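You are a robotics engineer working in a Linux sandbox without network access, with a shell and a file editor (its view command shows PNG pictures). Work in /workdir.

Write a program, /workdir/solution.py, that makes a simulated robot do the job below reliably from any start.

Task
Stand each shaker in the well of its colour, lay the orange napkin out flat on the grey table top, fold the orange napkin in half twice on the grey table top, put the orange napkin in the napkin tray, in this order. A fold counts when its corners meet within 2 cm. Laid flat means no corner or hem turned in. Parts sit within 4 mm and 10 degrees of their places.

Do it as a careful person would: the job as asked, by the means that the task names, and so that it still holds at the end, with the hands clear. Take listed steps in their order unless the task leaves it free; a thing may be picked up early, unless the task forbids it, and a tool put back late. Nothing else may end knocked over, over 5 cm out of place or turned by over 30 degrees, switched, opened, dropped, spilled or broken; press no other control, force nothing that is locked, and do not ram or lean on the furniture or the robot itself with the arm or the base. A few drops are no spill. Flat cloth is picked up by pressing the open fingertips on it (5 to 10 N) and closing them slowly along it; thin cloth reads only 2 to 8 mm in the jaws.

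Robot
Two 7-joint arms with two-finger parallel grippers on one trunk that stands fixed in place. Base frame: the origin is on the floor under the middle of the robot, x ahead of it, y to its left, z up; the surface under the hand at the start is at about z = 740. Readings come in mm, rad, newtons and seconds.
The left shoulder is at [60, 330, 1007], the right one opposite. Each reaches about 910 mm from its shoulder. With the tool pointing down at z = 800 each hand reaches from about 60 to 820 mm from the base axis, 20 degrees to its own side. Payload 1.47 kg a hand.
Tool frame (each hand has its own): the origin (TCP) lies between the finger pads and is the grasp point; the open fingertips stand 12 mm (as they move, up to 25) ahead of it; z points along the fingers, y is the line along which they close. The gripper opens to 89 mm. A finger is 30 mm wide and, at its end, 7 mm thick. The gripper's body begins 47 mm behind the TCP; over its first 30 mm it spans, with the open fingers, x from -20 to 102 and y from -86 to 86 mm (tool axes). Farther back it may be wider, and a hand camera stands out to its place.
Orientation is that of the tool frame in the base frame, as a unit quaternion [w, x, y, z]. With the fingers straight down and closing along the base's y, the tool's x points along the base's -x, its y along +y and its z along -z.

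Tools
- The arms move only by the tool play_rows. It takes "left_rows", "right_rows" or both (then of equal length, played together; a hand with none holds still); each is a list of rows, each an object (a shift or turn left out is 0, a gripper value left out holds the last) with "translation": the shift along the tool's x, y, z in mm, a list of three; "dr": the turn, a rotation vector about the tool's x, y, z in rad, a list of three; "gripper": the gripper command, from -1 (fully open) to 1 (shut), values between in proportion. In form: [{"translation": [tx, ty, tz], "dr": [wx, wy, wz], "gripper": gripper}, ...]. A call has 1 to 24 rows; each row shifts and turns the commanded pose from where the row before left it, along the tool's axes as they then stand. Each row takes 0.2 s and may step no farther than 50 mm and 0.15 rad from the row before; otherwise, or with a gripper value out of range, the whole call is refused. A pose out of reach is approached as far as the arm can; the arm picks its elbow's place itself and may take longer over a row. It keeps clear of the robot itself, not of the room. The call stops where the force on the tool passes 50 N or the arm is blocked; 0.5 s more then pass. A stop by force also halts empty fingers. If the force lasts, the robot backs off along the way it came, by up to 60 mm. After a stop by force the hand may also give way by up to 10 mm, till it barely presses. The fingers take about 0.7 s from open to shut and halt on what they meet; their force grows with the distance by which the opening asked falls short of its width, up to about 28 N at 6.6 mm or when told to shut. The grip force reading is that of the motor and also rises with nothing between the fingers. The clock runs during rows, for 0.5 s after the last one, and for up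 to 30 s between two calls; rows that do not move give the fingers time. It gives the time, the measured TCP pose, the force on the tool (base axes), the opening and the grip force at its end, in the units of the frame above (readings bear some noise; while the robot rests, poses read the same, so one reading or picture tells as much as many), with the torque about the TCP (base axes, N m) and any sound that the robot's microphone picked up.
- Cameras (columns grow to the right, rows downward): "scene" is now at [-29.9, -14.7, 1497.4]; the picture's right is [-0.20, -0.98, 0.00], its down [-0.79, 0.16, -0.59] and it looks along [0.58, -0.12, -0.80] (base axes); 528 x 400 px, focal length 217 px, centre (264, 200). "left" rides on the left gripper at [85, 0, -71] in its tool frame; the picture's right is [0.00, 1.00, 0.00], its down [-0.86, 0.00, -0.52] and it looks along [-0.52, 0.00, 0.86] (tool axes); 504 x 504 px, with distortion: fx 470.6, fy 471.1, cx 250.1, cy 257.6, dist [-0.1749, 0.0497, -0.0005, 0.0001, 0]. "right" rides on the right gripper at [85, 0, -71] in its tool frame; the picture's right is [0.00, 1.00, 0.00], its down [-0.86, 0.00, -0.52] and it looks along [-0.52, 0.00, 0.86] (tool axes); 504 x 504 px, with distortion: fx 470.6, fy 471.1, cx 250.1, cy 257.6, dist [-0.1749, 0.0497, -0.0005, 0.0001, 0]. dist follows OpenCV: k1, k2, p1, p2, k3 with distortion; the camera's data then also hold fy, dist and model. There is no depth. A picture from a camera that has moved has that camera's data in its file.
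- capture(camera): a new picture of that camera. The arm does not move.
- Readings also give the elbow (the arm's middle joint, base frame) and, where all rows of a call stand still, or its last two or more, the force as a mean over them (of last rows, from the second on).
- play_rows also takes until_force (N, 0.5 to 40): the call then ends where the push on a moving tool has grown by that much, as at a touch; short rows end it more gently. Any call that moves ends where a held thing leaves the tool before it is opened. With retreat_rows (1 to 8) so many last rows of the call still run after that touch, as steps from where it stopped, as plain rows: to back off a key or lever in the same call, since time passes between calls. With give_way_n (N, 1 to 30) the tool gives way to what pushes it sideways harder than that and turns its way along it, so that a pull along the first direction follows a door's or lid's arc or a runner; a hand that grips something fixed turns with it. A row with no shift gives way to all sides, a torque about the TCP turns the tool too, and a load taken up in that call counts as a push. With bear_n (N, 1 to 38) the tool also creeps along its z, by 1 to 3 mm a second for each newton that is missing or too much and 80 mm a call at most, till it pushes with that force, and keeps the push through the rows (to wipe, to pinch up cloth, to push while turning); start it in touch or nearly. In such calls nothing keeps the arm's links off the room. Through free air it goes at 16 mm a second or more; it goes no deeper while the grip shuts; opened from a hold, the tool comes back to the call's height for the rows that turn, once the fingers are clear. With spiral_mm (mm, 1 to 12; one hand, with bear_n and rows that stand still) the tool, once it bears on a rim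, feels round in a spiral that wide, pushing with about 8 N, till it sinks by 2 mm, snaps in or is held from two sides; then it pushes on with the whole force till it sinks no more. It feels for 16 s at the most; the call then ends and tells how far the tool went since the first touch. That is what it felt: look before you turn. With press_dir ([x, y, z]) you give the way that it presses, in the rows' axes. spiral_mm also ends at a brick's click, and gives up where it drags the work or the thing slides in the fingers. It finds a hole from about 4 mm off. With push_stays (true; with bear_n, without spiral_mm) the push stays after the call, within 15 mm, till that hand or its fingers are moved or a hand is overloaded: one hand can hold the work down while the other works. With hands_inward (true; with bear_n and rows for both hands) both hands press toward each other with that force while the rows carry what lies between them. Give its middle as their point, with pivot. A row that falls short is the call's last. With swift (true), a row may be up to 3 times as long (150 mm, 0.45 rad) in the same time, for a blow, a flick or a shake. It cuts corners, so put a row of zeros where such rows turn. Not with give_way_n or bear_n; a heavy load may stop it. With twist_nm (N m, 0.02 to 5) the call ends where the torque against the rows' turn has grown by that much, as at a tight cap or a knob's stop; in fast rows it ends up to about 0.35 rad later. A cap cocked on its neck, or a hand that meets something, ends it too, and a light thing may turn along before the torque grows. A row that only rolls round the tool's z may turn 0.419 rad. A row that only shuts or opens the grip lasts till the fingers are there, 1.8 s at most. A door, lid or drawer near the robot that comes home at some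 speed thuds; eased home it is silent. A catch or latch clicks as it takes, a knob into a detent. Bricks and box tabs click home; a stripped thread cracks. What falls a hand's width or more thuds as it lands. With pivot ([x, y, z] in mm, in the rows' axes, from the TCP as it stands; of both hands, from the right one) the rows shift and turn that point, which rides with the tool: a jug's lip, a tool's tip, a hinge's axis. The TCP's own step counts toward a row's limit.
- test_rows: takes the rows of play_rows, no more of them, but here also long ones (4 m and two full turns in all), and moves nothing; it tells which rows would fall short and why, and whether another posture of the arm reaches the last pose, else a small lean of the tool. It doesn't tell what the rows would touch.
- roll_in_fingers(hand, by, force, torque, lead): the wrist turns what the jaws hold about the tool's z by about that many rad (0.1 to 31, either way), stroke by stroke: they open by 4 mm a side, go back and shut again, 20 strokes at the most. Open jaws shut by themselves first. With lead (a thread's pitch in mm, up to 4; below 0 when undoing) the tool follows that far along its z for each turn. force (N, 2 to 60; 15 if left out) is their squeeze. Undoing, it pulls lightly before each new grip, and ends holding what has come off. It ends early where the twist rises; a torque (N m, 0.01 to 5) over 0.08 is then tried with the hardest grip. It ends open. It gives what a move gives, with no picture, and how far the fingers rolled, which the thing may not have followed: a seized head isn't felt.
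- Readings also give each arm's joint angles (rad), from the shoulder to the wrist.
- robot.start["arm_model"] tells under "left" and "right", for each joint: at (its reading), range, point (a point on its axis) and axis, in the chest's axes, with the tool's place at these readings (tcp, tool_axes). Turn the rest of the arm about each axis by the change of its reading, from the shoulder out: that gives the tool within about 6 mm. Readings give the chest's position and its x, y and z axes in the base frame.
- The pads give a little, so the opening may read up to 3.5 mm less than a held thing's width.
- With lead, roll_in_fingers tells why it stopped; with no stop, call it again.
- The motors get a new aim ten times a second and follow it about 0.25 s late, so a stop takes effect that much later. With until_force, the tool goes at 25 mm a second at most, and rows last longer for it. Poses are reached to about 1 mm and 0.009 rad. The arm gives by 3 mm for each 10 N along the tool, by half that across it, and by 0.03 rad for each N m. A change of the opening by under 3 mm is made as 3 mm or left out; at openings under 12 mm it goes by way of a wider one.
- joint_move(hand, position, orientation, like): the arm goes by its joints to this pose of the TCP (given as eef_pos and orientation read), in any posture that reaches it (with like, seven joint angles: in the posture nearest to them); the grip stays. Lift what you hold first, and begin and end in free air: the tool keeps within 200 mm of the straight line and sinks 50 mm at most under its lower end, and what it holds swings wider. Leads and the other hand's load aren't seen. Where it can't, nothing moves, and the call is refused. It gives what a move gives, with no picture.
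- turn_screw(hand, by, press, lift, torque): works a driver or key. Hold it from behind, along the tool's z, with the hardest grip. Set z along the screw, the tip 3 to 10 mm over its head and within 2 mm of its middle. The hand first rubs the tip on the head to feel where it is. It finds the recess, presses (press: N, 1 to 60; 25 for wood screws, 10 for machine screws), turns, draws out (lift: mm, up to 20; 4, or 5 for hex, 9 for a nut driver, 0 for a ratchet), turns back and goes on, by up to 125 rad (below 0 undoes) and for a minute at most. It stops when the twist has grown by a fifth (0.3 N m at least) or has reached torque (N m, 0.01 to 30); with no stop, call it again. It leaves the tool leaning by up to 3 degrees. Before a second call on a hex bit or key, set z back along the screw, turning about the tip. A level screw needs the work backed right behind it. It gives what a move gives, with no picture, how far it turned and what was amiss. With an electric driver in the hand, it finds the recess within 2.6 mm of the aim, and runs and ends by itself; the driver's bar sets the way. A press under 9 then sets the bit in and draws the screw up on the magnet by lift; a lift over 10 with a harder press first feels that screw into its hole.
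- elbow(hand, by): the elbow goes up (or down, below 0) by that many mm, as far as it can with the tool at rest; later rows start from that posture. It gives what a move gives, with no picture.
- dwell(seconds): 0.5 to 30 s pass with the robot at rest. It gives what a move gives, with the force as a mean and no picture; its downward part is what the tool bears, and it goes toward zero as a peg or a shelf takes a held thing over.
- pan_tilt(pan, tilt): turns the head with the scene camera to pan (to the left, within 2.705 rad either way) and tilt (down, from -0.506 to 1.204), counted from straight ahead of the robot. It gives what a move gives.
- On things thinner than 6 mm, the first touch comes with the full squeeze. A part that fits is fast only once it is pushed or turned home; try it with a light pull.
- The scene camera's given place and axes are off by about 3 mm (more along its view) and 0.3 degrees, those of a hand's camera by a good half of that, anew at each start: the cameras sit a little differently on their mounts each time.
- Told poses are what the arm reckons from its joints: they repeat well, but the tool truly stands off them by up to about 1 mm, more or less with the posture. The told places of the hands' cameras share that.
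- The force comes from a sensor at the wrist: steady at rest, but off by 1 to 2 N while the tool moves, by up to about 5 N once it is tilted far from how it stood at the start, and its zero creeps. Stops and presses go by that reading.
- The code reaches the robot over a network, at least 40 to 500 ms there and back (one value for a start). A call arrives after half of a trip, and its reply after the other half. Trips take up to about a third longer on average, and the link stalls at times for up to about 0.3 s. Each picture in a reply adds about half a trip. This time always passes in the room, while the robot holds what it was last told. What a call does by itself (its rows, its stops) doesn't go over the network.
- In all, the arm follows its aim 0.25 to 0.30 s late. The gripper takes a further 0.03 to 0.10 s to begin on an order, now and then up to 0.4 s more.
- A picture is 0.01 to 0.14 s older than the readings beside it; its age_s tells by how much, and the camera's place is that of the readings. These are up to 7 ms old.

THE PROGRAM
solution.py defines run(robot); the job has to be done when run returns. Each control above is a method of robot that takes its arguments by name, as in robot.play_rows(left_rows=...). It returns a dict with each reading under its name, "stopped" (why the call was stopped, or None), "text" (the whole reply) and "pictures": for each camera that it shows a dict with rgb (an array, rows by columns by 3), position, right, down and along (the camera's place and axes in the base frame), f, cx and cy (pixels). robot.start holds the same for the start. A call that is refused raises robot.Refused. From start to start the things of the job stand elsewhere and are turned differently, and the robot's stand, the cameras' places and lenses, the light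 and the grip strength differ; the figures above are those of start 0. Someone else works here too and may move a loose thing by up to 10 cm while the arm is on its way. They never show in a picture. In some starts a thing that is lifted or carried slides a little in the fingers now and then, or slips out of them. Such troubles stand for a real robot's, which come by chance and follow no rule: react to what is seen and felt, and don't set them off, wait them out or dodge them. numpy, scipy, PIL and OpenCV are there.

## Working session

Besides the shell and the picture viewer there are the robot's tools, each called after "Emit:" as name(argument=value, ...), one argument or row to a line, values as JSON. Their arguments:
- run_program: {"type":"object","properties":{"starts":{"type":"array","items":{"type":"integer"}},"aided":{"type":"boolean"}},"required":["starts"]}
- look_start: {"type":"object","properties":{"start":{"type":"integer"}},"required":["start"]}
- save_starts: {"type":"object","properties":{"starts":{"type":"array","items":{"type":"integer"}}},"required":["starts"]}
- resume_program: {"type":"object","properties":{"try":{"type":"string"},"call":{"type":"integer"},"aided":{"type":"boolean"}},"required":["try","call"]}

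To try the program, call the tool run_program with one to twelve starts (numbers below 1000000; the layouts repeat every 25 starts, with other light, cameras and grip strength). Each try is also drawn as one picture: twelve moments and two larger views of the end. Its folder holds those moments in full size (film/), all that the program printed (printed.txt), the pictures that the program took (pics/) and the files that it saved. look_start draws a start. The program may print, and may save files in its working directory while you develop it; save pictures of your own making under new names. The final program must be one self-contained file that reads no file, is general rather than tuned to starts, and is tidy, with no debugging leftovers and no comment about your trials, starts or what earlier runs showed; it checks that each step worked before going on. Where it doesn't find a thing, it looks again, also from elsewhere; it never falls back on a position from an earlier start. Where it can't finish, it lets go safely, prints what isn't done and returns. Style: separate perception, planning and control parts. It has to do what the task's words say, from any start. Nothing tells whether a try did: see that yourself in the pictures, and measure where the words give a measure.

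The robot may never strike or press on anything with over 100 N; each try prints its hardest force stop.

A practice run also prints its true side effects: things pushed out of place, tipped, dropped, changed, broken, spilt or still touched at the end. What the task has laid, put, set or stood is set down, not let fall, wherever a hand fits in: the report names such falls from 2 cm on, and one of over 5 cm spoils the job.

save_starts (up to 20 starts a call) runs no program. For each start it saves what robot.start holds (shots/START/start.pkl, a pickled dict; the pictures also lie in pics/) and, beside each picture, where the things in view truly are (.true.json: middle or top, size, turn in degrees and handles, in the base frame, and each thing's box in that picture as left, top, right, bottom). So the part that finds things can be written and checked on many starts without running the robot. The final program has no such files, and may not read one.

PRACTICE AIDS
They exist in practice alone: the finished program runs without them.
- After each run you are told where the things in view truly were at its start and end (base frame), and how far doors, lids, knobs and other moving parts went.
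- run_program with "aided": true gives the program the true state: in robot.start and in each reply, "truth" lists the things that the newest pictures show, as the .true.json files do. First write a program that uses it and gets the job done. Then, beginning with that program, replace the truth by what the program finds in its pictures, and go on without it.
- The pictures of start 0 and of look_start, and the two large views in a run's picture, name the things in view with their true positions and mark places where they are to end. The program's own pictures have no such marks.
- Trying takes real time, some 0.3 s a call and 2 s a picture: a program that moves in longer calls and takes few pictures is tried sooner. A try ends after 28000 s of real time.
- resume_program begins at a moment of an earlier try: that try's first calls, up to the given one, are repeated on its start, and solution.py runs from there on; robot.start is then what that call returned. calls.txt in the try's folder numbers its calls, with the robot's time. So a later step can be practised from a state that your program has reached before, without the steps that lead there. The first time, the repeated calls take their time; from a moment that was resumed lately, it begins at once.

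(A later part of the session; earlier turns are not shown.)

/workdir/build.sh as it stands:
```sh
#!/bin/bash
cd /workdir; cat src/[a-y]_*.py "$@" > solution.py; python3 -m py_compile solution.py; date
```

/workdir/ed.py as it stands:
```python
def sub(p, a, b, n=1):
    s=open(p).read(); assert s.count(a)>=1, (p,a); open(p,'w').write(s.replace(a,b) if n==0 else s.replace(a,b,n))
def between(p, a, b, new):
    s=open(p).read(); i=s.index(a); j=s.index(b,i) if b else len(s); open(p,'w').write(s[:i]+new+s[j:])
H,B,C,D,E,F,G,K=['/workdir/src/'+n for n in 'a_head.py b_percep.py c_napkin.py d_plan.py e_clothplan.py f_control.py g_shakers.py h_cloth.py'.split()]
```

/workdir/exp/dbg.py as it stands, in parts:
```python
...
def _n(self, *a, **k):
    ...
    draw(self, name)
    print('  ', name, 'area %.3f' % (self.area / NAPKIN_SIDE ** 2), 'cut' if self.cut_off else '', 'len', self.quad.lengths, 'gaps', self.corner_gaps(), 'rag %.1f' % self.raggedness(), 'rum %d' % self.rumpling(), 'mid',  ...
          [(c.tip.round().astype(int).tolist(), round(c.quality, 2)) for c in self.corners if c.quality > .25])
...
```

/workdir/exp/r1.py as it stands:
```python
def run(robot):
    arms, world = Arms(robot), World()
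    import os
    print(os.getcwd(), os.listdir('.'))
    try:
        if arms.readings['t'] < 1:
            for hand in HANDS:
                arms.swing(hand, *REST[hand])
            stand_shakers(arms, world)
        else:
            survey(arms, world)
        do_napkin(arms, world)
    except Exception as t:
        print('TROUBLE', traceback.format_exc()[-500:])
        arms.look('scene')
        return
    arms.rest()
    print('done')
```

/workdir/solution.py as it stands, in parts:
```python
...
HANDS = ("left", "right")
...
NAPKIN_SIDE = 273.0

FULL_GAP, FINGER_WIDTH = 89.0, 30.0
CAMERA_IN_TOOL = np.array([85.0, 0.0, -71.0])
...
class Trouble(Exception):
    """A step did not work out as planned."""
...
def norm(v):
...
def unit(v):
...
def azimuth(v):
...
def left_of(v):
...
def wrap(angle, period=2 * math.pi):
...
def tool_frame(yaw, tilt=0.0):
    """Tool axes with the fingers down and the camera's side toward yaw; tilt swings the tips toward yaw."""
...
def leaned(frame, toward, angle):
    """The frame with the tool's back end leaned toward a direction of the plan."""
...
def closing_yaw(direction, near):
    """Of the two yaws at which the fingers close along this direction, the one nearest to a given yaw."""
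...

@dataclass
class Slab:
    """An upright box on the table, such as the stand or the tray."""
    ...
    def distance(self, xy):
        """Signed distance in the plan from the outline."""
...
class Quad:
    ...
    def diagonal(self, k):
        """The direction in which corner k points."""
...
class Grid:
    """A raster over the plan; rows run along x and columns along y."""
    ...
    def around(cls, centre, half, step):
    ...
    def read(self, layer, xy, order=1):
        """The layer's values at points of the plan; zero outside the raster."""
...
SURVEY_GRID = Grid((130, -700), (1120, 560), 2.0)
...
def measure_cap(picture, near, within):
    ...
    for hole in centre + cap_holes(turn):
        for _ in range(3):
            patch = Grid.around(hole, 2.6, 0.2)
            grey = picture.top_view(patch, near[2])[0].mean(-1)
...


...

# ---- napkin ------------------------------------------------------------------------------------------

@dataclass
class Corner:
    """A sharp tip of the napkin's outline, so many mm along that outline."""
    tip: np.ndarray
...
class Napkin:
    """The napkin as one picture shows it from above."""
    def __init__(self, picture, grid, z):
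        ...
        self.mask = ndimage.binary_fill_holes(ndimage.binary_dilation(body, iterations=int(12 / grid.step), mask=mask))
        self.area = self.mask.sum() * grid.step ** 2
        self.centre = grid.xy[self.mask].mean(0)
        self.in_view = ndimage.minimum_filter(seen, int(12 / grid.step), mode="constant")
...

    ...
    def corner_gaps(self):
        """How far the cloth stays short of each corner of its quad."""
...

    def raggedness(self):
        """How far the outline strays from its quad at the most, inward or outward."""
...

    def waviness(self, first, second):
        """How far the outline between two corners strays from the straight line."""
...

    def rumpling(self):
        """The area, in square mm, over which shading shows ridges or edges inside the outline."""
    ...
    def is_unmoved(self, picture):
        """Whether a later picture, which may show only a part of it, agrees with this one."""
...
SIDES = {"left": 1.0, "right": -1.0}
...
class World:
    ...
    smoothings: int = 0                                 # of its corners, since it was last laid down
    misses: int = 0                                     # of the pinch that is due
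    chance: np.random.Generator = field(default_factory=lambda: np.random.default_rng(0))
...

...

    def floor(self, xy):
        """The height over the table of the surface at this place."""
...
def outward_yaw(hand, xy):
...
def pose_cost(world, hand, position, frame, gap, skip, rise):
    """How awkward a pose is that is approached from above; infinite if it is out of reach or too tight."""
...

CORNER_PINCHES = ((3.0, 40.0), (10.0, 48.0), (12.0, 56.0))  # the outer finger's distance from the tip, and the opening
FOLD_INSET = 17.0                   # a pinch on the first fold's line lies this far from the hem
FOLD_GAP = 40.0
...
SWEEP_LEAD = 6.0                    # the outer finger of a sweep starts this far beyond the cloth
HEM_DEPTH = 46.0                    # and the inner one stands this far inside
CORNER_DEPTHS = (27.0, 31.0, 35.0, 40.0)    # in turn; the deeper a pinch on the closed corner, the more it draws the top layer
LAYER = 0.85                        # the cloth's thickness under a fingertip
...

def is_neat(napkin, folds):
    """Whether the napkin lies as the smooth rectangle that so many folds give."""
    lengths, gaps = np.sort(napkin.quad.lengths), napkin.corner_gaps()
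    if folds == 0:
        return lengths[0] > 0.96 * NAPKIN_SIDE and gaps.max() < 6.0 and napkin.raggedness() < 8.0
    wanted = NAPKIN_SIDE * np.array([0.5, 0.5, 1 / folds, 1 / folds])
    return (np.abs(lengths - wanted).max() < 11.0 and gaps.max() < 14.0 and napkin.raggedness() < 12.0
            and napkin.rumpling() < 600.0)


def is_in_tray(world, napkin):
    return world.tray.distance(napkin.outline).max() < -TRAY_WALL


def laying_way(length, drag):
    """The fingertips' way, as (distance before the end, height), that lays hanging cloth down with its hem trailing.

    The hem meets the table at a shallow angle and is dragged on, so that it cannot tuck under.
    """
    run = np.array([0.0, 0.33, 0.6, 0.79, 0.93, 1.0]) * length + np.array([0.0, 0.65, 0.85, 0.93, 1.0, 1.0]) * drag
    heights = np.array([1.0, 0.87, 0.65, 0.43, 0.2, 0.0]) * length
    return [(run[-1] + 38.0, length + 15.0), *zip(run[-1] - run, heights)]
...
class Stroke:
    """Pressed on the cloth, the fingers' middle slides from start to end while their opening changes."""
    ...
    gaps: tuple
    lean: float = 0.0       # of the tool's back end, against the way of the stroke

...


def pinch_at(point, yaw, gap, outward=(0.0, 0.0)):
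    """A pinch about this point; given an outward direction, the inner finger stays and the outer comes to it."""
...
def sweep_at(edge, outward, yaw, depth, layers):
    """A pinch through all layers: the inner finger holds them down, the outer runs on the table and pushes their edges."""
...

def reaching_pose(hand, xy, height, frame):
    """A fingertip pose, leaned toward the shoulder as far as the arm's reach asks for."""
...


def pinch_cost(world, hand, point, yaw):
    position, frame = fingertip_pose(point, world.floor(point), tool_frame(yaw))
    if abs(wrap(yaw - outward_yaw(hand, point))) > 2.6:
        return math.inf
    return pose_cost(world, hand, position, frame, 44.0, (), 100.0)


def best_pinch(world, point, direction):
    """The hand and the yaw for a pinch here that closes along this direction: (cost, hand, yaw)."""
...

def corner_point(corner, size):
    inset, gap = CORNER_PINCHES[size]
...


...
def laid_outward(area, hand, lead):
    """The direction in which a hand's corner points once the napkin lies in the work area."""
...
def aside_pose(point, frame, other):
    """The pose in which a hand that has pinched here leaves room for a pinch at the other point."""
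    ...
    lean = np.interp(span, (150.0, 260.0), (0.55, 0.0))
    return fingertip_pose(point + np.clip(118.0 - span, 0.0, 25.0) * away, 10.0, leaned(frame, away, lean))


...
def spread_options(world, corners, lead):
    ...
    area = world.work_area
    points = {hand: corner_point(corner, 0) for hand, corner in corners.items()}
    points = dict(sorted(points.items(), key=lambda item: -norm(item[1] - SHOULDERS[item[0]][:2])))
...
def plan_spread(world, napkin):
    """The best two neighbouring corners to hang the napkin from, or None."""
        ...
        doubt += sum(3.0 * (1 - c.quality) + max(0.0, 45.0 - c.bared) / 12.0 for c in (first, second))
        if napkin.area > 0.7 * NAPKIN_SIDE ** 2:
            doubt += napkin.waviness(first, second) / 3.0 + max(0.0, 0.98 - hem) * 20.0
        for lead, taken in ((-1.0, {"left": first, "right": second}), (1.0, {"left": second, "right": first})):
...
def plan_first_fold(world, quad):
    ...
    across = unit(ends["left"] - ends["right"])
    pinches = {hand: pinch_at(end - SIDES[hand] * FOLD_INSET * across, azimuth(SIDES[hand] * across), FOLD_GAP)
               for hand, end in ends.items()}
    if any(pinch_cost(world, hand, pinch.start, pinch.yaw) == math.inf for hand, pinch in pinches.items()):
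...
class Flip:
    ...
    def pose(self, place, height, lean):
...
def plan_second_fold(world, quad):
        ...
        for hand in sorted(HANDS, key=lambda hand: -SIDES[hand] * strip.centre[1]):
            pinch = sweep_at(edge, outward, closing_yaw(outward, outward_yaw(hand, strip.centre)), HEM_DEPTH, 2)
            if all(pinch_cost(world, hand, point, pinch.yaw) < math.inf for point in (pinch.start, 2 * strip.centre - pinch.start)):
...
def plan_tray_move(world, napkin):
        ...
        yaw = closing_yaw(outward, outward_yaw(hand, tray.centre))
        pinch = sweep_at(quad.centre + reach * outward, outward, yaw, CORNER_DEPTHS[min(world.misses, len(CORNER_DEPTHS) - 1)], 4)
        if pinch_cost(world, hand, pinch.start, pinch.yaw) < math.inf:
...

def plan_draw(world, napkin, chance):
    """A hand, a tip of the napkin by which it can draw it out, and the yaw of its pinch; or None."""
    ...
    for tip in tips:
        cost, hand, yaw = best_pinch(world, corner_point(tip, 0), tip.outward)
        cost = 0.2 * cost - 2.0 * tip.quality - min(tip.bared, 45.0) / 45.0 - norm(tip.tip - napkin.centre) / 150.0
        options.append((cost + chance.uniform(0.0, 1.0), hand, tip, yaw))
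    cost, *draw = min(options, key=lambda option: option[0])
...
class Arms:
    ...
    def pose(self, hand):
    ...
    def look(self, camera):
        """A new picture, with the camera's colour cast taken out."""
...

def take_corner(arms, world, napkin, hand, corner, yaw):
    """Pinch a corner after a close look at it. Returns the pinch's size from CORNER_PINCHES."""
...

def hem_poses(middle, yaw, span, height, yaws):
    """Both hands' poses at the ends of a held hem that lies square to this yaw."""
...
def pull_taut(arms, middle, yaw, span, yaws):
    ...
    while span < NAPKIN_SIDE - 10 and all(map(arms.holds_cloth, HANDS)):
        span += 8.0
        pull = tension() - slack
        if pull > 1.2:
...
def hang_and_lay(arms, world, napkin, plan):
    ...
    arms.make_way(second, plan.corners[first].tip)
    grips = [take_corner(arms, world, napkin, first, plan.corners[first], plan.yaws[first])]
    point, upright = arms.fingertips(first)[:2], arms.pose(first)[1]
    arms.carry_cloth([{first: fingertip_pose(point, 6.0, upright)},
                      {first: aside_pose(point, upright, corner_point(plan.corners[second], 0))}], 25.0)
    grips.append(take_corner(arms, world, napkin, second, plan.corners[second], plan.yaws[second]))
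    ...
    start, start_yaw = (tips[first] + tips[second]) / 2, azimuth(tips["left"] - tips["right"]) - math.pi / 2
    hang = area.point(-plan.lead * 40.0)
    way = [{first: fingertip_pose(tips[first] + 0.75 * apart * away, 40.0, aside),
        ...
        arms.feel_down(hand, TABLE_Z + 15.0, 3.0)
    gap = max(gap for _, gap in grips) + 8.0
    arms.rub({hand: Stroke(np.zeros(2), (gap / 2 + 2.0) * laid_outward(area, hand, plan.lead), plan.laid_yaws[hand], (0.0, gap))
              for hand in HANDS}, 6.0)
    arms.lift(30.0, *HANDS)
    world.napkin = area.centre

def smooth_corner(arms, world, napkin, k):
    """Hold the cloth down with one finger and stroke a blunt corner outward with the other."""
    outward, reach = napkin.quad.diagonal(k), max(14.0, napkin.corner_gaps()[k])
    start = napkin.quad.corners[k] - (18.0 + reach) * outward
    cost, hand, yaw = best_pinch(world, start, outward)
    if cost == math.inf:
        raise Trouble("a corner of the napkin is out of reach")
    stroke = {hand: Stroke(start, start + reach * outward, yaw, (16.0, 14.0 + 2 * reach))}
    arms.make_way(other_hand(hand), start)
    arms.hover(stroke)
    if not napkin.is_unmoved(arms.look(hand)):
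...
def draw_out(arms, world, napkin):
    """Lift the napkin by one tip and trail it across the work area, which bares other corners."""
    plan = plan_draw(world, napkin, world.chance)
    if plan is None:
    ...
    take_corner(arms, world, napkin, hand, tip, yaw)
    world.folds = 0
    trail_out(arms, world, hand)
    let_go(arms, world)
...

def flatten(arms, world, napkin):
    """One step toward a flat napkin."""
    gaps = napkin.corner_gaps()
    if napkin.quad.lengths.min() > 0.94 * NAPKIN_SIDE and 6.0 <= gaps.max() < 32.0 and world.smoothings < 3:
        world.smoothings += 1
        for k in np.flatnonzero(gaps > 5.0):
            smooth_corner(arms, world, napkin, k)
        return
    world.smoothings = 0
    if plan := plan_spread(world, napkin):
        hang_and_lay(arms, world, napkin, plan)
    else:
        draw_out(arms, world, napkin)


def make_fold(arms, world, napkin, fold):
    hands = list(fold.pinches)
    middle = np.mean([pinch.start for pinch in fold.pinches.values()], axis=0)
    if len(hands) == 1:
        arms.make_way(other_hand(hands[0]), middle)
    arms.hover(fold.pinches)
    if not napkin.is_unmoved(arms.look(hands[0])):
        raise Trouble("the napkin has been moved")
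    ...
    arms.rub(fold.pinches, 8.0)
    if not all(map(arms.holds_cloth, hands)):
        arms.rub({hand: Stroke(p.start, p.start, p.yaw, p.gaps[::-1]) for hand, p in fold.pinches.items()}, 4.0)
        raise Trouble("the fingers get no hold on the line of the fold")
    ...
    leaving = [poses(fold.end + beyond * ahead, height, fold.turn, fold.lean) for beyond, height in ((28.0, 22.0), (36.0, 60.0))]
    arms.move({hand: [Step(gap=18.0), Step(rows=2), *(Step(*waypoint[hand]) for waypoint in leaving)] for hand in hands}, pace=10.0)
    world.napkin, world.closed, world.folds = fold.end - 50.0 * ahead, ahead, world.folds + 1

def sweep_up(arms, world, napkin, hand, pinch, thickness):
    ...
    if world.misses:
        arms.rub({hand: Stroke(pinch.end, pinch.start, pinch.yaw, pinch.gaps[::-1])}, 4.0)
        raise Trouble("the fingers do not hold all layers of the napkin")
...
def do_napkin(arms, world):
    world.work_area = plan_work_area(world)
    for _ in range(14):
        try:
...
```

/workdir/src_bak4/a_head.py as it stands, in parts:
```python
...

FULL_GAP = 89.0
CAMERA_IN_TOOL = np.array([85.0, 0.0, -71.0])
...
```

```bash
cd /workdir && cat > /tmp/p2.py <<'EOF'
import sys; sys.path.insert(0,'/workdir')
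from ed import *
sub(H,'FULL_GAP, FINGER_WIDTH = 89.0, 30.0','FULL_GAP = 89.0')
sub(D,'''    misses: int = 0 ''','''    hangs: int = 0                                      # since it was last drawn out or folded
    misses: int = 0 ''')
sub(E,'''CORNER_PINCHES = ((3.0, 40.0), (10.0, 48.0), (12.0, 56.0))  # the outer finger's distance from the tip, and the opening
''','''TIP_PINCHES = {"all layers": (-6.0, 40.0), "deeper": (-6.0, 48.0), "top layer": (10.0, 56.0)}   # both fingers' way in from the tip
SMOOTH_DEPTH = 66.0                 # a corner is smoothed outward from this far in
''')
between(E,'def is_neat','def is_in_tray','''def is_neat(napkin, folds):
    """Whether the napkin lies as the smooth rectangle that so many folds give."""
    lengths, gaps = np.sort(napkin.quad.lengths), napkin.corner_gaps()
    if folds == 0:
        return lengths[0] > 0.96 * NAPKIN_SIDE and gaps.max() < 7.0 and napkin.raggedness() < 8.0
    wanted = NAPKIN_SIDE * np.array([0.5, 0.5, 1 / folds, 1 / folds])
    return (np.abs(lengths - wanted).max() < 11.0 and gaps.max() < 14.0 and napkin.raggedness() < 12.0
            and napkin.rumpling() < (600.0, 3500.0)[folds - 1])


def untidy_corners(napkin):
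    """The corners of a nearly flat napkin at which a stroke may help."""
    quad, gaps = napkin.quad, napkin.corner_gaps()
    if quad.lengths.min() < 0.9 * NAPKIN_SIDE or napkin.spread < 0.9 or gaps.max() > 32.0:
        return []
    short = quad.lengths < 0.965 * NAPKIN_SIDE
    dents = [np.abs(napkin.depths()[np.linalg.norm(napkin.outline - corner, axis=1) < 80.0]).max() for corner in quad.corners]
    return list(np.flatnonzero((gaps > 5.0) | (np.array(dents) > 6.5) | short | np.roll(short, 1)))


''')
between(E,'    lean: float = 0.0       # of the tool','def reaching_pose','''    lean: tuple = (0.0, 0.0)    # of the tool's back end, as a vector of the plan

    @property
    def frame(self):
        return leaned(tool_frame(self.yaw), self.lean, norm(self.lean))

    def reverse(self):
        return replace(self, start=self.end, end=self.start, gaps=self.gaps[::-1])


def edge_pinch(edge, outward, yaw, depths, layers, drawing=False):
    """A pinch between two depths inside an edge; the outer finger comes to the inner, or both move if it is drawing.

    An outer finger that starts beyond the edge runs on the table and pushes all layers before it.
    """
    gap, middle = depths[1] - depths[0], edge - np.mean(depths) * outward
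    lean = (layers * LAYER / gap if depths[0] < 0 else 0.0) * outward
    return Stroke(middle, middle if drawing else edge - depths[1] * outward, yaw, (gap, 0.0), lean)


def smoothing_stroke(corner, outward, yaw):
    """The inner finger holds the cloth down while the outer one strokes it to the corner."""
    inner, gaps = corner - SMOOTH_DEPTH * outward, (16.0, SMOOTH_DEPTH + 4.0)
    return Stroke(inner + gaps[0] / 2 * outward, inner + gaps[1] / 2 * outward, yaw, gaps, -0.005 * outward)


''')
sub(E,'''    if abs(wrap(yaw - outward_yaw(hand, point))) > 2.6:
        return math.inf
    return pose_cost(world, hand, position, frame, 44.0, (), 100.0)''','''    room = max(SURVEY_GRID.read(world.bare, point), -world.tray.distance(point))
    if abs(wrap(yaw - outward_yaw(hand, point))) > 2.6 or room < 6.0:
        return math.inf
    return pose_cost(world, hand, position, frame, 46.0, (), 100.0) + max(0.0, 24.0 - room) / 2.0''')
between(E,'def corner_point','@dataclass\nclass Spread','''def corner_point(corner):
    return corner.tip - np.mean(TIP_PINCHES["all layers"]) * corner.outward


''')
for f in (E,K):
    s=open(f).read()
    s=s.replace('corner_point(corner, 0)','corner_point(corner)').replace('corner_point(tip, 0)','corner_point(tip)').replace('corner_point(plan.corners[second], 0)','corner_point(plan.corners[second])')
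    open(f,'w').write(s)
sub(E,'np.clip(118.0 - span, 0.0, 25.0)','np.clip(118.0 - span, 0.0, 40.0)')
sub(E,'''        if napkin.area > 0.7 * NAPKIN_SIDE ** 2:
''','''        doubt += world.chance.uniform(0.0, min(world.hangs, 2))
        if napkin.spread > 0.7:
''')
sub(E,'''    pinches = {hand: pinch_at(end - SIDES[hand] * FOLD_INSET * across, azimuth(SIDES[hand] * across), FOLD_GAP)
               for hand, end in ends.items()}''','''    points = {hand: end - SIDES[hand] * FOLD_INSET * across for hand, end in ends.items()}
    pinches = {hand: Stroke(point, point, azimuth(SIDES[hand] * across), (FOLD_GAP, 0.0)) for hand, point in points.items()}''')
sub(E,'sweep_at(edge, outward, closing_yaw(outward, outward_yaw(hand, strip.centre)), HEM_DEPTH, 2)','edge_pinch(edge, outward, closing_yaw(outward, outward_yaw(hand, strip.centre)), (-SWEEP_LEAD, HEM_DEPTH), 2)')
sub(E,'''        pinch = sweep_at(quad.centre + reach * outward, outward, yaw, CORNER_DEPTHS[min(world.misses, len(CORNER_DEPTHS) - 1)], 4)''','''        depth = CORNER_DEPTHS[min(world.misses, len(CORNER_DEPTHS) - 1)]
        pinch = edge_pinch(quad.centre + reach * outward, outward, yaw, (-SWEEP_LEAD, depth), 4)''')
sub(E,'def plan_draw(world, napkin, chance):','def plan_draw(world, napkin):')
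sub(E,'''        options.append((cost + chance.uniform(0.0, 1.0), hand, tip, yaw))''','''        cost += 2.0 * tip.outward @ world.closed if world.folds else 0.0
        options.append((cost + world.chance.uniform(0.0, 1.0), hand, tip, yaw))''')
sub(K,'plan_draw(world, napkin, world.chance)','plan_draw(world, napkin)')
sub(C,'''        self.area = self.mask.sum() * grid.step ** 2
''','''        self.spread = self.mask.sum() * (grid.step / NAPKIN_SIDE) ** 2      # the share of it that shows
''')
between(C,'    def raggedness','    def waviness','''    def depths(self):
        """How far each point of the outline lies inside the quad."""
        return np.min([(self.outline - corner) @ left_of(unit(side)) for corner, side in zip(self.quad.corners, self.quad.sides)], axis=0)

    def raggedness(self):
        return float(np.abs(self.depths()).max())

''')
between(K,'def take_corner','def hem_poses','''def take_corner(arms, world, napkin, hand, corner, yaw, drawing=False):
    """Pinch one layer at a corner, after a close look at it. Returns how far in from the tip it is held."""
    kind = "top layer" if world.folds else "all layers"
    for last in (False, False, True):
        arms.hover({hand: edge_pinch(corner.tip, corner.outward, yaw, TIP_PINCHES[kind], 1)})
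        close = Napkin(arms.look(hand), Grid.around(corner.tip, 90, 0.7), napkin.z)
        seen = [c for c in close.corners if norm(c.tip - corner.tip) < 45 and c.outward @ corner.outward > 0.7]
        corner = max(seen, key=lambda c: c.quality - norm(c.tip - corner.tip) / 100, default=corner)
        if np.linalg.norm(close.outline - corner.tip, axis=1).min() > 12.0:
            raise Trouble("the napkin's corner is not where it lay")
        pinch = edge_pinch(corner.tip, corner.outward, closing_yaw(corner.outward, yaw), TIP_PINCHES[kind], 1, drawing)
        if pinch_cost(world, hand, pinch.start, pinch.yaw) == math.inf:
            raise Trouble("the napkin's corner cannot be taken where it now lies")
        arms.touch_down({hand: pinch}, world.floor(pinch.start))
        arms.rub({hand: pinch}, 8.0)
        if arms.holds_cloth(hand, 1.3):
            arms.lift(8.0, hand)
            return TIP_PINCHES[kind][1]
        arms.rub({hand: pinch.reverse()}, 4.0)
        kind = "deeper"
    raise Trouble(f"the {hand} hand gets no hold on the napkin's corner")


''')
sub(K,'''    for last in (False, False, True):
''','''    for _ in range(3):
''')
sub(K,'''        span += 8.0
''','''        span += 10.0
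''')
between(K,'    grips = [take_corner','    hang = area.point','''    depths = {first: take_corner(arms, world, napkin, first, plan.corners[first], plan.yaws[first])}
    arms.carry_cloth([{first: aside_pose(arms.fingertips(first)[:2], arms.pose(first)[1], corner_point(plan.corners[second]))}], 25.0)
    depths[second] = take_corner(arms, world, napkin, second, plan.corners[second], plan.yaws[second], drawing=True)
    tips = {hand: arms.fingertips(hand)[:2] for hand in HANDS}
    away, aside = unit(tips[first] - tips[second]), arms.pose(first)[1]

    span = np.clip(norm(tips[first] - tips[second]), 180.0, 200.0)
    apart = np.clip(span - norm(tips[first] - tips[second]), 0.0, 40.0)
    start, start_yaw = (tips[first] + tips[second]) / 2, azimuth(tips["left"] - tips["right"]) - math.pi / 2
''')
between(K,'    gap = max(gap for _, gap in grips)','    arms.lift(30.0, *HANDS)','''    gap = max(depths.values()) + 8.0
    arms.rub({hand: Stroke(np.zeros(2), (gap / 2 + 2.0) * laid_outward(area, hand, plan.lead), plan.laid_yaws[hand], (0.0, gap))
              for hand in HANDS}, 6.0)
''')
between(K,'def smooth_corner','    arms.hover(stroke)','''def smooth_corner(arms, world, napkin, k):
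    """Stroke a corner of the nearly flat napkin outward."""
    corner, outward = napkin.quad.corners[k], napkin.quad.diagonal(k)
    cost, hand, yaw = best_pinch(world, corner - SMOOTH_DEPTH / 2 * outward, outward)
    if cost == math.inf:
        raise Trouble("a corner of the napkin is out of reach")
    stroke = {hand: smoothing_stroke(corner, outward, yaw)}
    arms.make_way(other_hand(hand), corner)
''')
sub(K,'''    world.folds = 0
    trail_out''','''    world.folds = world.hangs = 0
    trail_out''')
between(K,'def flatten','def make_fold','''def flatten(arms, world, napkin):
    """One step toward a flat napkin: smooth it, hang it from two corners or, where that gets nowhere, draw it out."""
    if world.smoothings < 3 and (corners := untidy_corners(napkin)):
        world.smoothings += 1
        for k in corners:
            smooth_corner(arms, world, napkin, k)
        return
    world.smoothings = 0
    if world.hangs < (4 if napkin.spread > 0.7 else 2) and (plan := plan_spread(world, napkin)):
        world.hangs += 1
        hang_and_lay(arms, world, napkin, plan)
    else:
        world.hangs = 0
        draw_out(arms, world, napkin)


''')
sub(K,'''    hands = list(fold.pinches)
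    middle = np.mean([pinch.start for pinch in fold.pinches.values()], axis=0)
    if len(hands) == 1:
        arms.make_way(other_hand(hands[0]), middle)
    arms.hover(fold.pinches)
    if not napkin.is_unmoved(arms.look(hands[0])):''','''    """Make the first fold."""
    middle = np.mean([pinch.start for pinch in fold.pinches.values()], axis=0)
    arms.hover(fold.pinches)
    if not napkin.is_unmoved(arms.look("left")):''')
sub(K,'''    if not all(map(arms.holds_cloth, hands)):
        arms.rub({hand: Stroke(p.start, p.start, p.yaw, p.gaps[::-1]) for hand, p in fold.pinches.items()}, 4.0)''','''    if not all(map(arms.holds_cloth, HANDS)):
        arms.rub({hand: pinch.reverse() for hand, pinch in fold.pinches.items()}, 4.0)''')
sub(K,'for waypoint in leaving)] for hand in hands}','for waypoint in leaving)] for hand in HANDS}')
sub(K,'world.napkin, world.closed, world.folds = fold.end - 50.0 * ahead, ahead, world.folds + 1','world.napkin, world.closed, world.folds, world.hangs = fold.end - 50.0 * ahead, ahead, 1, 0')
sub(K,'arms.rub({hand: Stroke(pinch.end, pinch.start, pinch.yaw, pinch.gaps[::-1])}, 4.0)','arms.rub({hand: pinch.reverse()}, 4.0)')
sub(K,'for _ in range(14):','for _ in range(ROUNDS):')
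sub(K,'# ---- napkin ------------------------------------------------------------------------------------------\n','# ---- napkin ------------------------------------------------------------------------------------------\n\nROUNDS = 16\n\n')
sub('/workdir/exp/dbg.py',"(self.area / NAPKIN_SIDE ** 2)","self.spread")
EOF
python3 /tmp/p2.py && grep -n "\.area\b\|pinch_at\|sweep_at\|CORNER_PINCHES" src/[a-h]_*.py; ./build.sh exp/dbg.py exp/r1.py; python3 -m pyflakes solution.py 2>&1 | head
```

```text
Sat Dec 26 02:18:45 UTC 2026
python3.13: No module named pyflakes
```

Emit:
run_program(
  starts=[10,13,12,9,22,14,16,21],
  aided=true,
)

```text
start 10: the program ran to its end; ended at 663 s after 371 calls; force stops 0; side effects: none; picture: runs/057_start10/film.png
truly, at the start (base frame, mm): cruet stand middle [685.0, -105.0, 751.0], turned -90.0 degrees; paprika shaker middle [591.0, -52.0, 772.0], turned 24.0 degrees; garlic shaker middle [579.0, -165.0, 772.0], turned -176.0 degrees; parsley shaker middle [394.0, 26.0, 772.0], turned -79.0 degrees; pepper shaker middle [784.0, -173.0, 772.0], turned -139.0 degrees; sea salt shaker middle [548.0, 14.0, 772.0], turned 78.0 degrees; orange napkin middle [366.0, -367.0, 754.0], its own corners [[311.0, -280.0, 741.0], [287.0, -435.0, 743.0], [442.0, -467.0, 741.0], [421.0, -270.0, 741.0]], 42% lying open; grey table top top [580.0, 175.0, 740.0], turned 90.0 degrees; napkin tray top [590.0, -370.0, 745.0], turned -90.0 degrees; napkin tray middle [590.0, -370.0, 752.0], turned -90.0 degrees; teal t-shirt middle [491.0, 310.0, 742.0], its own corners (two of the hem, then the upper outer ends) [[259.0, 144.0, 742.0], [259.0, 477.0, 742.0], [606.0, 563.0, 743.0], [606.0, 58.0, 743.0]], the middle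 of its top edge [694.0, 310.0, 742.0], 100% lying open; spacer sleeve middle [475.0, -715.0, 753.0], turned -90.0 degrees; thumb nut middle [535.0, -715.0, 748.0], turned 90.0 degrees; spacer sleeve middle [425.0, -715.0, 753.0], turned -90.0 degrees
truly, at the end (base frame, mm): cruet stand middle [685.0, -105.0, 751.0], turned -90.0 degrees; paprika shaker middle [684.0, 7.0, 780.0], turned 24.0 degrees; garlic shaker middle [685.0, -50.0, 780.0], turned -129.0 degrees; parsley shaker middle [685.0, -106.0, 780.0], turned -55.0 degrees; pepper shaker middle [686.0, -160.0, 780.0], turned -86.0 degrees; sea salt shaker middle [685.0, -217.0, 780.0], turned 113.0 degrees; orange napkin middle [597.0, -367.0, 748.0], its own corners [[547.0, -305.0, 759.0], [530.0, -303.0, 746.0], [533.0, -301.0, 750.0], [541.0, -301.0, 761.0]], 27% lying open; grey table top top [580.0, 175.0, 740.0], turned 90.0 degrees; napkin tray top [590.0, -370.0, 745.0], turned -90.0 degrees; teal t-shirt middle [491.0, 310.0, 742.0], its own corners (two of the hem, then the upper outer ends) [[259.0, 144.0, 742.0], [259.0, 477.0, 742.0], [606.0, 563.0, 743.0], [606.0, 58.0, 743.0]], the middle of its top edge [694.0, 310.0, 742.0], 100% lying open; napkin tray middle [590.0, -370.0, 752.0], turned -90.0 degrees

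start 13: the program ran to its end; ended at 750 s after 432 calls; force stops 0; side effects: none; picture: runs/057_start13/film.png
truly, at the start (base frame, mm): cruet stand middle [666.0, -106.0, 751.0], turned -89.0 degrees; paprika shaker middle [597.0, -65.0, 772.0], turned 80.0 degrees; garlic shaker middle [850.0, -23.0, 772.0], turned -172.0 degrees; parsley shaker middle [552.0, -5.0, 772.0], turned -111.0 degrees; pepper shaker middle [538.0, -84.0, 772.0], turned 167.0 degrees; sea salt shaker middle [530.0, -156.0, 772.0], turned -71.0 degrees; orange napkin middle [321.0, -336.0, 754.0], its own corners [[287.0, -253.0, 741.0], [248.0, -407.0, 743.0], [388.0, -432.0, 741.0], [374.0, -232.0, 741.0]], 41% lying open; grey table top top [580.0, 175.0, 740.0], turned 90.0 degrees; napkin tray top [590.0, -370.0, 745.0], turned -90.0 degrees; teal t-shirt middle [491.0, 310.0, 742.0], its own corners (two of the hem, then the upper outer ends) [[259.0, 144.0, 742.0], [259.0, 477.0, 742.0], [606.0, 563.0, 743.0], [606.0, 58.0, 743.0]], the middle of its top edge [694.0, 310.0, 742.0], 100% lying open; napkin tray middle [590.0, -370.0, 752.0], turned -90.0 degrees
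truly, at the end (base frame, mm): cruet stand middle [666.0, -106.0, 751.0], turned -89.0 degrees; paprika shaker middle [665.0, 6.0, 780.0], turned 84.0 degrees; garlic shaker middle [665.0, -50.0, 780.0], turned -108.0 degrees; parsley shaker middle [666.0, -106.0, 780.0], turned -74.0 degrees; pepper shaker middle [667.0, -163.0, 780.0], turned -168.0 degrees; sea salt shaker middle [667.0, -217.0, 780.0], turned -21.0 degrees; orange napkin middle [326.0, -144.0, 739.0], its own corners [[207.0, -4.0, 727.0], [202.0, -267.0, 714.0], [450.0, -285.0, 741.0], [451.0, -31.0, 754.0]], 94% lying open; grey table top top [580.0, 175.0, 740.0], turned 90.0 degrees; napkin tray middle [590.0, -370.0, 752.0], turned -90.0 degrees; teal t-shirt middle [491.0, 310.0, 742.0], its own corners (two of the hem, then the upper outer ends) [[259.0, 144.0, 742.0], [259.0, 477.0, 742.0], [606.0, 563.0, 743.0], [606.0, 58.0, 743.0]], the middle of its top edge [694.0, 310.0, 742.0], 100% lying open

start 12: the program ran to its end; ended at 787 s after 414 calls; force stops 0; side effects: none; picture: runs/057_start12/film.png
truly, at the start (base frame, mm): cruet stand middle [672.0, -203.0, 751.0], turned -88.0 degrees; paprika shaker middle [768.0, -151.0, 772.0], turned -132.0 degrees; garlic shaker middle [847.0, -158.0, 772.0], turned -164.0 degrees; parsley shaker middle [504.0, -286.0, 772.0], turned -68.0 degrees; pepper shaker middle [542.0, -194.0, 772.0], turned -106.0 degrees; sea salt shaker middle [594.0, -84.0, 772.0], turned -30.0 degrees; orange napkin middle [350.0, -409.0, 754.0], its own corners [[337.0, -328.0, 741.0], [250.0, -456.0, 763.0], [376.0, -502.0, 741.0], [440.0, -331.0, 741.0]], 39% lying open; grey table top top [580.0, 75.0, 740.0], turned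 90.0 degrees; napkin tray top [610.0, -473.0, 745.0], turned -88.0 degrees; teal t-shirt middle [491.0, 210.0, 742.0], its own corners (two of the hem, then the upper outer ends) [[260.0, 43.0, 742.0], [260.0, 376.0, 742.0], [606.0, 462.0, 743.0], [606.0, -42.0, 743.0]], the middle of its top edge [694.0, 210.0, 742.0], 100% lying open; napkin tray middle [610.0, -473.0, 752.0], turned -88.0 degrees
truly, at the end (base frame, mm): cruet stand middle [672.0, -203.0, 751.0], turned -88.0 degrees; paprika shaker middle [669.0, -91.0, 780.0], turned -125.0 degrees; garlic shaker middle [671.0, -147.0, 780.0], turned -99.0 degrees; parsley shaker middle [671.0, -202.0, 780.0], turned -3.0 degrees; pepper shaker middle [673.0, -260.0, 780.0], turned -175.0 degrees; sea salt shaker middle [675.0, -316.0, 780.0], turned -114.0 degrees; orange napkin middle [414.0, -229.0, 750.0], its own corners [[330.0, -378.0, 754.0], [366.0, -215.0, 748.0], [532.0, -103.0, 747.0], [448.0, -262.0, 741.0]], 39% lying open; grey table top top [580.0, 75.0, 740.0], turned 90.0 degrees; napkin tray top [611.0, -477.0, 745.0], turned -88.0 degrees; napkin tray middle [611.0, -477.0, 752.0], turned -88.0 degrees; folded teal t-shirt middle [425.0, 590.0, 771.0], turned -89.0 degrees

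start 9: the program ran to its end; ended at 785 s after 368 calls; force stops 0; side effects: none; picture: runs/057_start9/film.png
truly, at the start (base frame, mm): cruet stand middle [649.0, -193.0, 751.0], turned -6.0 degrees; paprika shaker middle [706.0, -105.0, 772.0], turned -100.0 degrees; garlic shaker middle [508.0, -56.0, 772.0], turned 15.0 degrees; parsley shaker middle [557.0, 16.0, 772.0], turned -12.0 degrees; pepper shaker middle [802.0, -61.0, 772.0], turned 115.0 degrees; sea salt shaker middle [625.0, 29.0, 772.0], turned 90.0 degrees; orange napkin middle [382.0, -374.0, 754.0], its own corners [[335.0, -281.0, 741.0], [318.0, -434.0, 744.0], [413.0, -469.0, 741.0], [411.0, -260.0, 741.0]], 37% lying open; grey table top top [580.0, 175.0, 740.0], turned 90.0 degrees; napkin tray top [630.0, -361.0, 745.0], turned -88.0 degrees; napkin tray middle [630.0, -361.0, 752.0], turned -88.0 degrees; teal t-shirt middle [491.0, 310.0, 742.0], its own corners (two of the hem, then the upper outer ends) [[259.0, 144.0, 742.0], [259.0, 477.0, 742.0], [606.0, 563.0, 743.0], [606.0, 58.0, 743.0]], the middle of its top edge [694.0, 310.0, 742.0], 100% lying open; thumb nut middle [535.0, -715.0, 748.0], turned 90.0 degrees; thumb nut middle [595.0, -715.0, 748.0], turned 90.0 degrees
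truly, at the end (base frame, mm): cruet stand middle [649.0, -193.0, 751.0], turned -6.0 degrees; paprika shaker middle [538.0, -181.0, 780.0], turned -102.0 degrees; garlic shaker middle [594.0, -188.0, 780.0], turned 0.0 degrees; parsley shaker middle [649.0, -193.0, 780.0], turned -34.0 degrees; pepper shaker middle [704.0, -200.0, 780.0], turned 97.0 degrees; sea salt shaker middle [761.0, -206.0, 780.0], turned 68.0 degrees; orange napkin middle [387.0, -77.0, 748.0], its own corners [[329.0, -226.0, 762.0], [345.0, -79.0, 741.0], [413.0, 105.0, 743.0], [452.0, -119.0, 750.0]], 42% lying open; grey table top top [580.0, 175.0, 740.0], turned 90.0 degrees; napkin tray middle [630.0, -361.0, 752.0], turned -88.0 degrees; teal t-shirt middle [491.0, 311.0, 742.0], its own corners (two of the hem, then the upper outer ends) [[262.0, 143.0, 742.0], [259.0, 476.0, 742.0], [606.0, 563.0, 742.0], [602.0, 59.0, 742.0]], the middle of its top edge [694.0, 310.0, 742.0], 100% lying open

start 22: the program ran to its end; ended at 807 s after 451 calls; force stops 0; side effects: none; picture: runs/057_start22/film.png
truly, at the start (base frame, mm): cruet stand middle [735.0, -155.0, 751.0], turned -90.0 degrees; paprika shaker middle [634.0, -156.0, 772.0], turned -97.0 degrees; garlic shaker middle [863.0, -182.0, 772.0], turned 147.0 degrees; parsley shaker middle [725.0, 56.0, 772.0], turned -86.0 degrees; pepper shaker middle [546.0, -161.0, 772.0], turned -33.0 degrees; sea salt shaker middle [576.0, -86.0, 772.0], turned 7.0 degrees; orange napkin middle [398.0, -393.0, 757.0], its own corners [[376.0, -305.0, 748.0], [326.0, -451.0, 745.0], [402.0, -476.0, 741.0], [475.0, -295.0, 741.0]], 36% lying open; grey table top top [630.0, 125.0, 740.0], turned 90.0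 degrees; napkin tray top [679.0, -423.0, 745.0], turned -92.0 degrees; napkin tray middle [679.0, -423.0, 752.0], turned -92.0 degrees; teal t-shirt middle [541.0, 260.0, 742.0], its own corners (two of the hem, then the upper outer ends) [[309.0, 94.0, 742.0], [309.0, 427.0, 742.0], [656.0, 513.0, 743.0], [656.0, 8.0, 743.0]], the middle of its top edge [744.0, 260.0, 742.0], 100% lying open
truly, at the end (base frame, mm): cruet stand middle [735.0, -155.0, 751.0], turned -90.0 degrees; paprika shaker middle [736.0, -43.0, 780.0], turned -54.0 degrees; garlic shaker middle [735.0, -98.0, 780.0], turned -145.0 degrees; parsley shaker middle [736.0, -155.0, 780.0], turned -52.0 degrees; pepper shaker middle [736.0, -211.0, 780.0], turned 17.0 degrees; sea salt shaker middle [736.0, -267.0, 780.0], turned 48.0 degrees; orange napkin middle [466.0, -125.0, 742.0], its own corners [[335.0, -253.0, 744.0], [382.0, -44.0, 751.0], [592.0, 16.0, 751.0], [600.0, -252.0, 744.0]], 92% lying open; napkin tray top [679.0, -423.0, 745.0], turned -92.0 degrees; teal t-shirt middle [541.0, 260.0, 742.0], its own corners (two of the hem, then the upper outer ends) [[309.0, 94.0, 742.0], [309.0, 427.0, 742.0], [656.0, 513.0, 743.0], [656.0, 8.0, 743.0]], the middle of its top edge [744.0, 260.0, 742.0], 100% lying open; napkin tray middle [679.0, -423.0, 752.0], turned -92.0 degrees

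start 14: the program ran to its end; ended at 625 s after 369 calls; force stops 0; side effects: none; picture: runs/057_start14/film.png
truly, at the start (base frame, mm): cruet stand middle [792.0, -182.0, 751.0], turned 81.0 degrees; paprika shaker middle [600.0, -107.0, 772.0], turned -132.0 degrees; garlic shaker middle [605.0, -34.0, 772.0], turned -126.0 degrees; parsley shaker middle [675.0, -25.0, 772.0], turned -64.0 degrees; pepper shaker middle [499.0, -217.0, 772.0], turned -119.0 degrees; sea salt shaker middle [543.0, 4.0, 772.0], turned -90.0 degrees; orange napkin middle [339.0, -382.0, 755.0], its own corners [[295.0, -296.0, 759.0], [249.0, -442.0, 743.0], [396.0, -486.0, 741.0], [372.0, -272.0, 741.0]], 39% lying open; grey table top top [580.0, 175.0, 740.0], turned 90.0 degrees; napkin tray top [590.0, -370.0, 745.0], turned -90.0 degrees; napkin tray middle [590.0, -370.0, 752.0], turned -90.0 degrees; folded teal t-shirt middle [425.0, 690.0, 771.0], turned -89.0 degrees; folded teal t-shirt middle [435.0, 695.0, 750.0], turned -91.0 degrees; teal t-shirt middle [491.0, 310.0, 742.0], its own corners (two of the hem, then the upper outer ends) [[259.0, 144.0, 742.0], [259.0, 477.0, 742.0], [606.0, 563.0, 743.0], [606.0, 58.0, 743.0]], the middle of its top edge [694.0, 310.0, 742.0], 100% lying open
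truly, at the end (base frame, mm): cruet stand middle [792.0, -182.0, 751.0], turned 81.0 degrees; paprika shaker middle [775.0, -293.0, 780.0], turned -101.0 degrees; garlic shaker middle [784.0, -237.0, 780.0], turned -108.0 degrees; parsley shaker middle [793.0, -182.0, 780.0], turned -39.0 degrees; pepper shaker middle [802.0, -126.0, 780.0], turned -68.0 degrees; sea salt shaker middle [811.0, -72.0, 780.0], turned -117.0 degrees; orange napkin middle [325.0, -113.0, 746.0], its own corners [[279.0, -273.0, 767.0], [298.0, -44.0, 752.0], [276.0, 38.0, 757.0], [451.0, -117.0, 751.0]], 47% lying open; grey table top top [580.0, 175.0, 740.0], turned 90.0 degrees; napkin tray top [590.0, -370.0, 745.0], turned -90.0 degrees; napkin tray middle [590.0, -370.0, 752.0], turned -90.0 degrees; teal t-shirt middle [491.0, 310.0, 742.0], its own corners (two of the hem, then the upper outer ends) [[259.0, 144.0, 742.0], [259.0, 477.0, 742.0], [606.0, 563.0, 743.0], [606.0, 58.0, 743.0]], the middle of its top edge [694.0, 310.0, 742.0], 100% lying open

start 16: the program ran to its end; ended at 444 s after 233 calls; force stops 0; side effects: none; picture: runs/057_start16/film.png
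truly, at the start (base frame, mm): cruet stand middle [688.0, -75.0, 751.0], turned -90.0 degrees; paprika shaker middle [482.0, 6.0, 772.0], turned 89.0 degrees; garlic shaker middle [479.0, -66.0, 772.0], turned -61.0 degrees; parsley shaker middle [851.0, -48.0, 772.0], turned 121.0 degrees; pepper shaker middle [610.0, -199.0, 772.0], turned 66.0 degrees; sea salt shaker middle [552.0, -107.0, 772.0], turned 142.0 degrees; orange napkin middle [329.0, -333.0, 756.0], its own corners [[268.0, -252.0, 741.0], [253.0, -412.0, 743.0], [388.0, -419.0, 741.0], [376.0, -207.0, 741.0]], 41% lying open; grey table top top [580.0, 175.0, 740.0], turned 90.0 degrees; napkin tray top [590.0, -370.0, 745.0], turned -90.0 degrees; napkin tray middle [590.0, -370.0, 752.0], turned -90.0 degrees; teal t-shirt middle [491.0, 310.0, 742.0], its own corners (two of the hem, then the upper outer ends) [[259.0, 144.0, 742.0], [259.0, 477.0, 742.0], [606.0, 563.0, 743.0], [606.0, 58.0, 743.0]], the middle of its top edge [694.0, 310.0, 742.0], 100% lying open
truly, at the end (base frame, mm): cruet stand middle [688.0, -75.0, 751.0], turned -90.0 degrees; paprika shaker middle [688.0, 37.0, 780.0], turned 68.0 degrees; garlic shaker middle [688.0, -19.0, 780.0], turned -77.0 degrees; parsley shaker middle [687.0, -75.0, 780.0], turned 173.0 degrees; pepper shaker middle [688.0, -130.0, 780.0], turned 120.0 degrees; sea salt shaker middle [688.0, -186.0, 780.0], turned -179.0 degrees; orange napkin middle [592.0, -361.0, 748.0], its own corners [[533.0, -291.0, 746.0], [537.0, -290.0, 749.0], [533.0, -296.0, 751.0], [531.0, -293.0, 746.0]], 26% lying open; grey table top top [580.0, 175.0, 740.0], turned 90.0 degrees; napkin tray top [590.0, -370.0, 745.0], turned -90.0 degrees; teal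 t-shirt middle [491.0, 310.0, 742.0], its own corners (two of the hem, then the upper outer ends) [[259.0, 144.0, 742.0], [259.0, 477.0, 742.0], [606.0, 563.0, 743.0], [606.0, 58.0, 743.0]], the middle of its top edge [694.0, 310.0, 742.0], 100% lying open; napkin tray middle [590.0, -370.0, 752.0], turned -90.0 degrees

start 21: the program ran to its end; ended at 419 s after 232 calls; force stops 0; side effects: none; picture: runs/057_start21/film.png
truly, at the start (base frame, mm): cruet stand middle [769.0, -183.0, 751.0], turned 103.0 degrees; paprika shaker middle [420.0, -84.0, 772.0], turned 16.0 degrees; garlic shaker middle [536.0, -214.0, 772.0], turned 81.0 degrees; parsley shaker middle [513.0, -85.0, 772.0], turned 100.0 degrees; pepper shaker middle [693.0, 45.0, 772.0], turned 76.0 degrees; sea salt shaker middle [502.0, 17.0, 772.0], turned -158.0 degrees; orange napkin middle [356.0, -336.0, 756.0], its own corners [[298.0, -271.0, 741.0], [289.0, -424.0, 754.0], [399.0, -413.0, 741.0], [424.0, -256.0, 741.0]], 37% lying open; grey table top top [580.0, 175.0, 740.0], turned 90.0 degrees; napkin tray top [590.0, -370.0, 745.0], turned -90.0 degrees; napkin tray middle [590.0, -370.0, 752.0], turned -90.0 degrees; teal t-shirt middle [491.0, 310.0, 742.0], its own corners (two of the hem, then the upper outer ends) [[259.0, 144.0, 742.0], [259.0, 477.0, 742.0], [606.0, 563.0, 743.0], [606.0, 58.0, 743.0]], the middle of its top edge [694.0, 310.0, 742.0], 100% lying open
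truly, at the end (base frame, mm): cruet stand middle [769.0, -183.0, 751.0], turned 104.0 degrees; paprika shaker middle [797.0, -292.0, 780.0], turned -16.0 degrees; garlic shaker middle [782.0, -236.0, 780.0], turned 14.0 degrees; parsley shaker middle [769.0, -182.0, 780.0], turned 23.0 degrees; pepper shaker middle [756.0, -128.0, 780.0], turned -4.0 degrees; sea salt shaker middle [744.0, -74.0, 780.0], turned -171.0 degrees; orange napkin middle [596.0, -359.0, 748.0], its own corners [[542.0, -290.0, 747.0], [543.0, -285.0, 748.0], [542.0, -290.0, 751.0], [540.0, -286.0, 746.0]], 26% lying open; grey table top top [580.0, 175.0, 740.0], turned 90.0 degrees; napkin tray top [590.0, -370.0, 745.0], turned -90.0 degrees; teal t-shirt middle [491.0, 310.0, 742.0], its own corners (two of the hem, then the upper outer ends) [[259.0, 144.0, 742.0], [259.0, 477.0, 742.0], [606.0, 563.0, 743.0], [606.0, 58.0, 743.0]], the middle of its top edge [694.0, 310.0, 742.0], 100% lying open; napkin tray middle [590.0, -370.0, 752.0], turned -90.0 degrees
```

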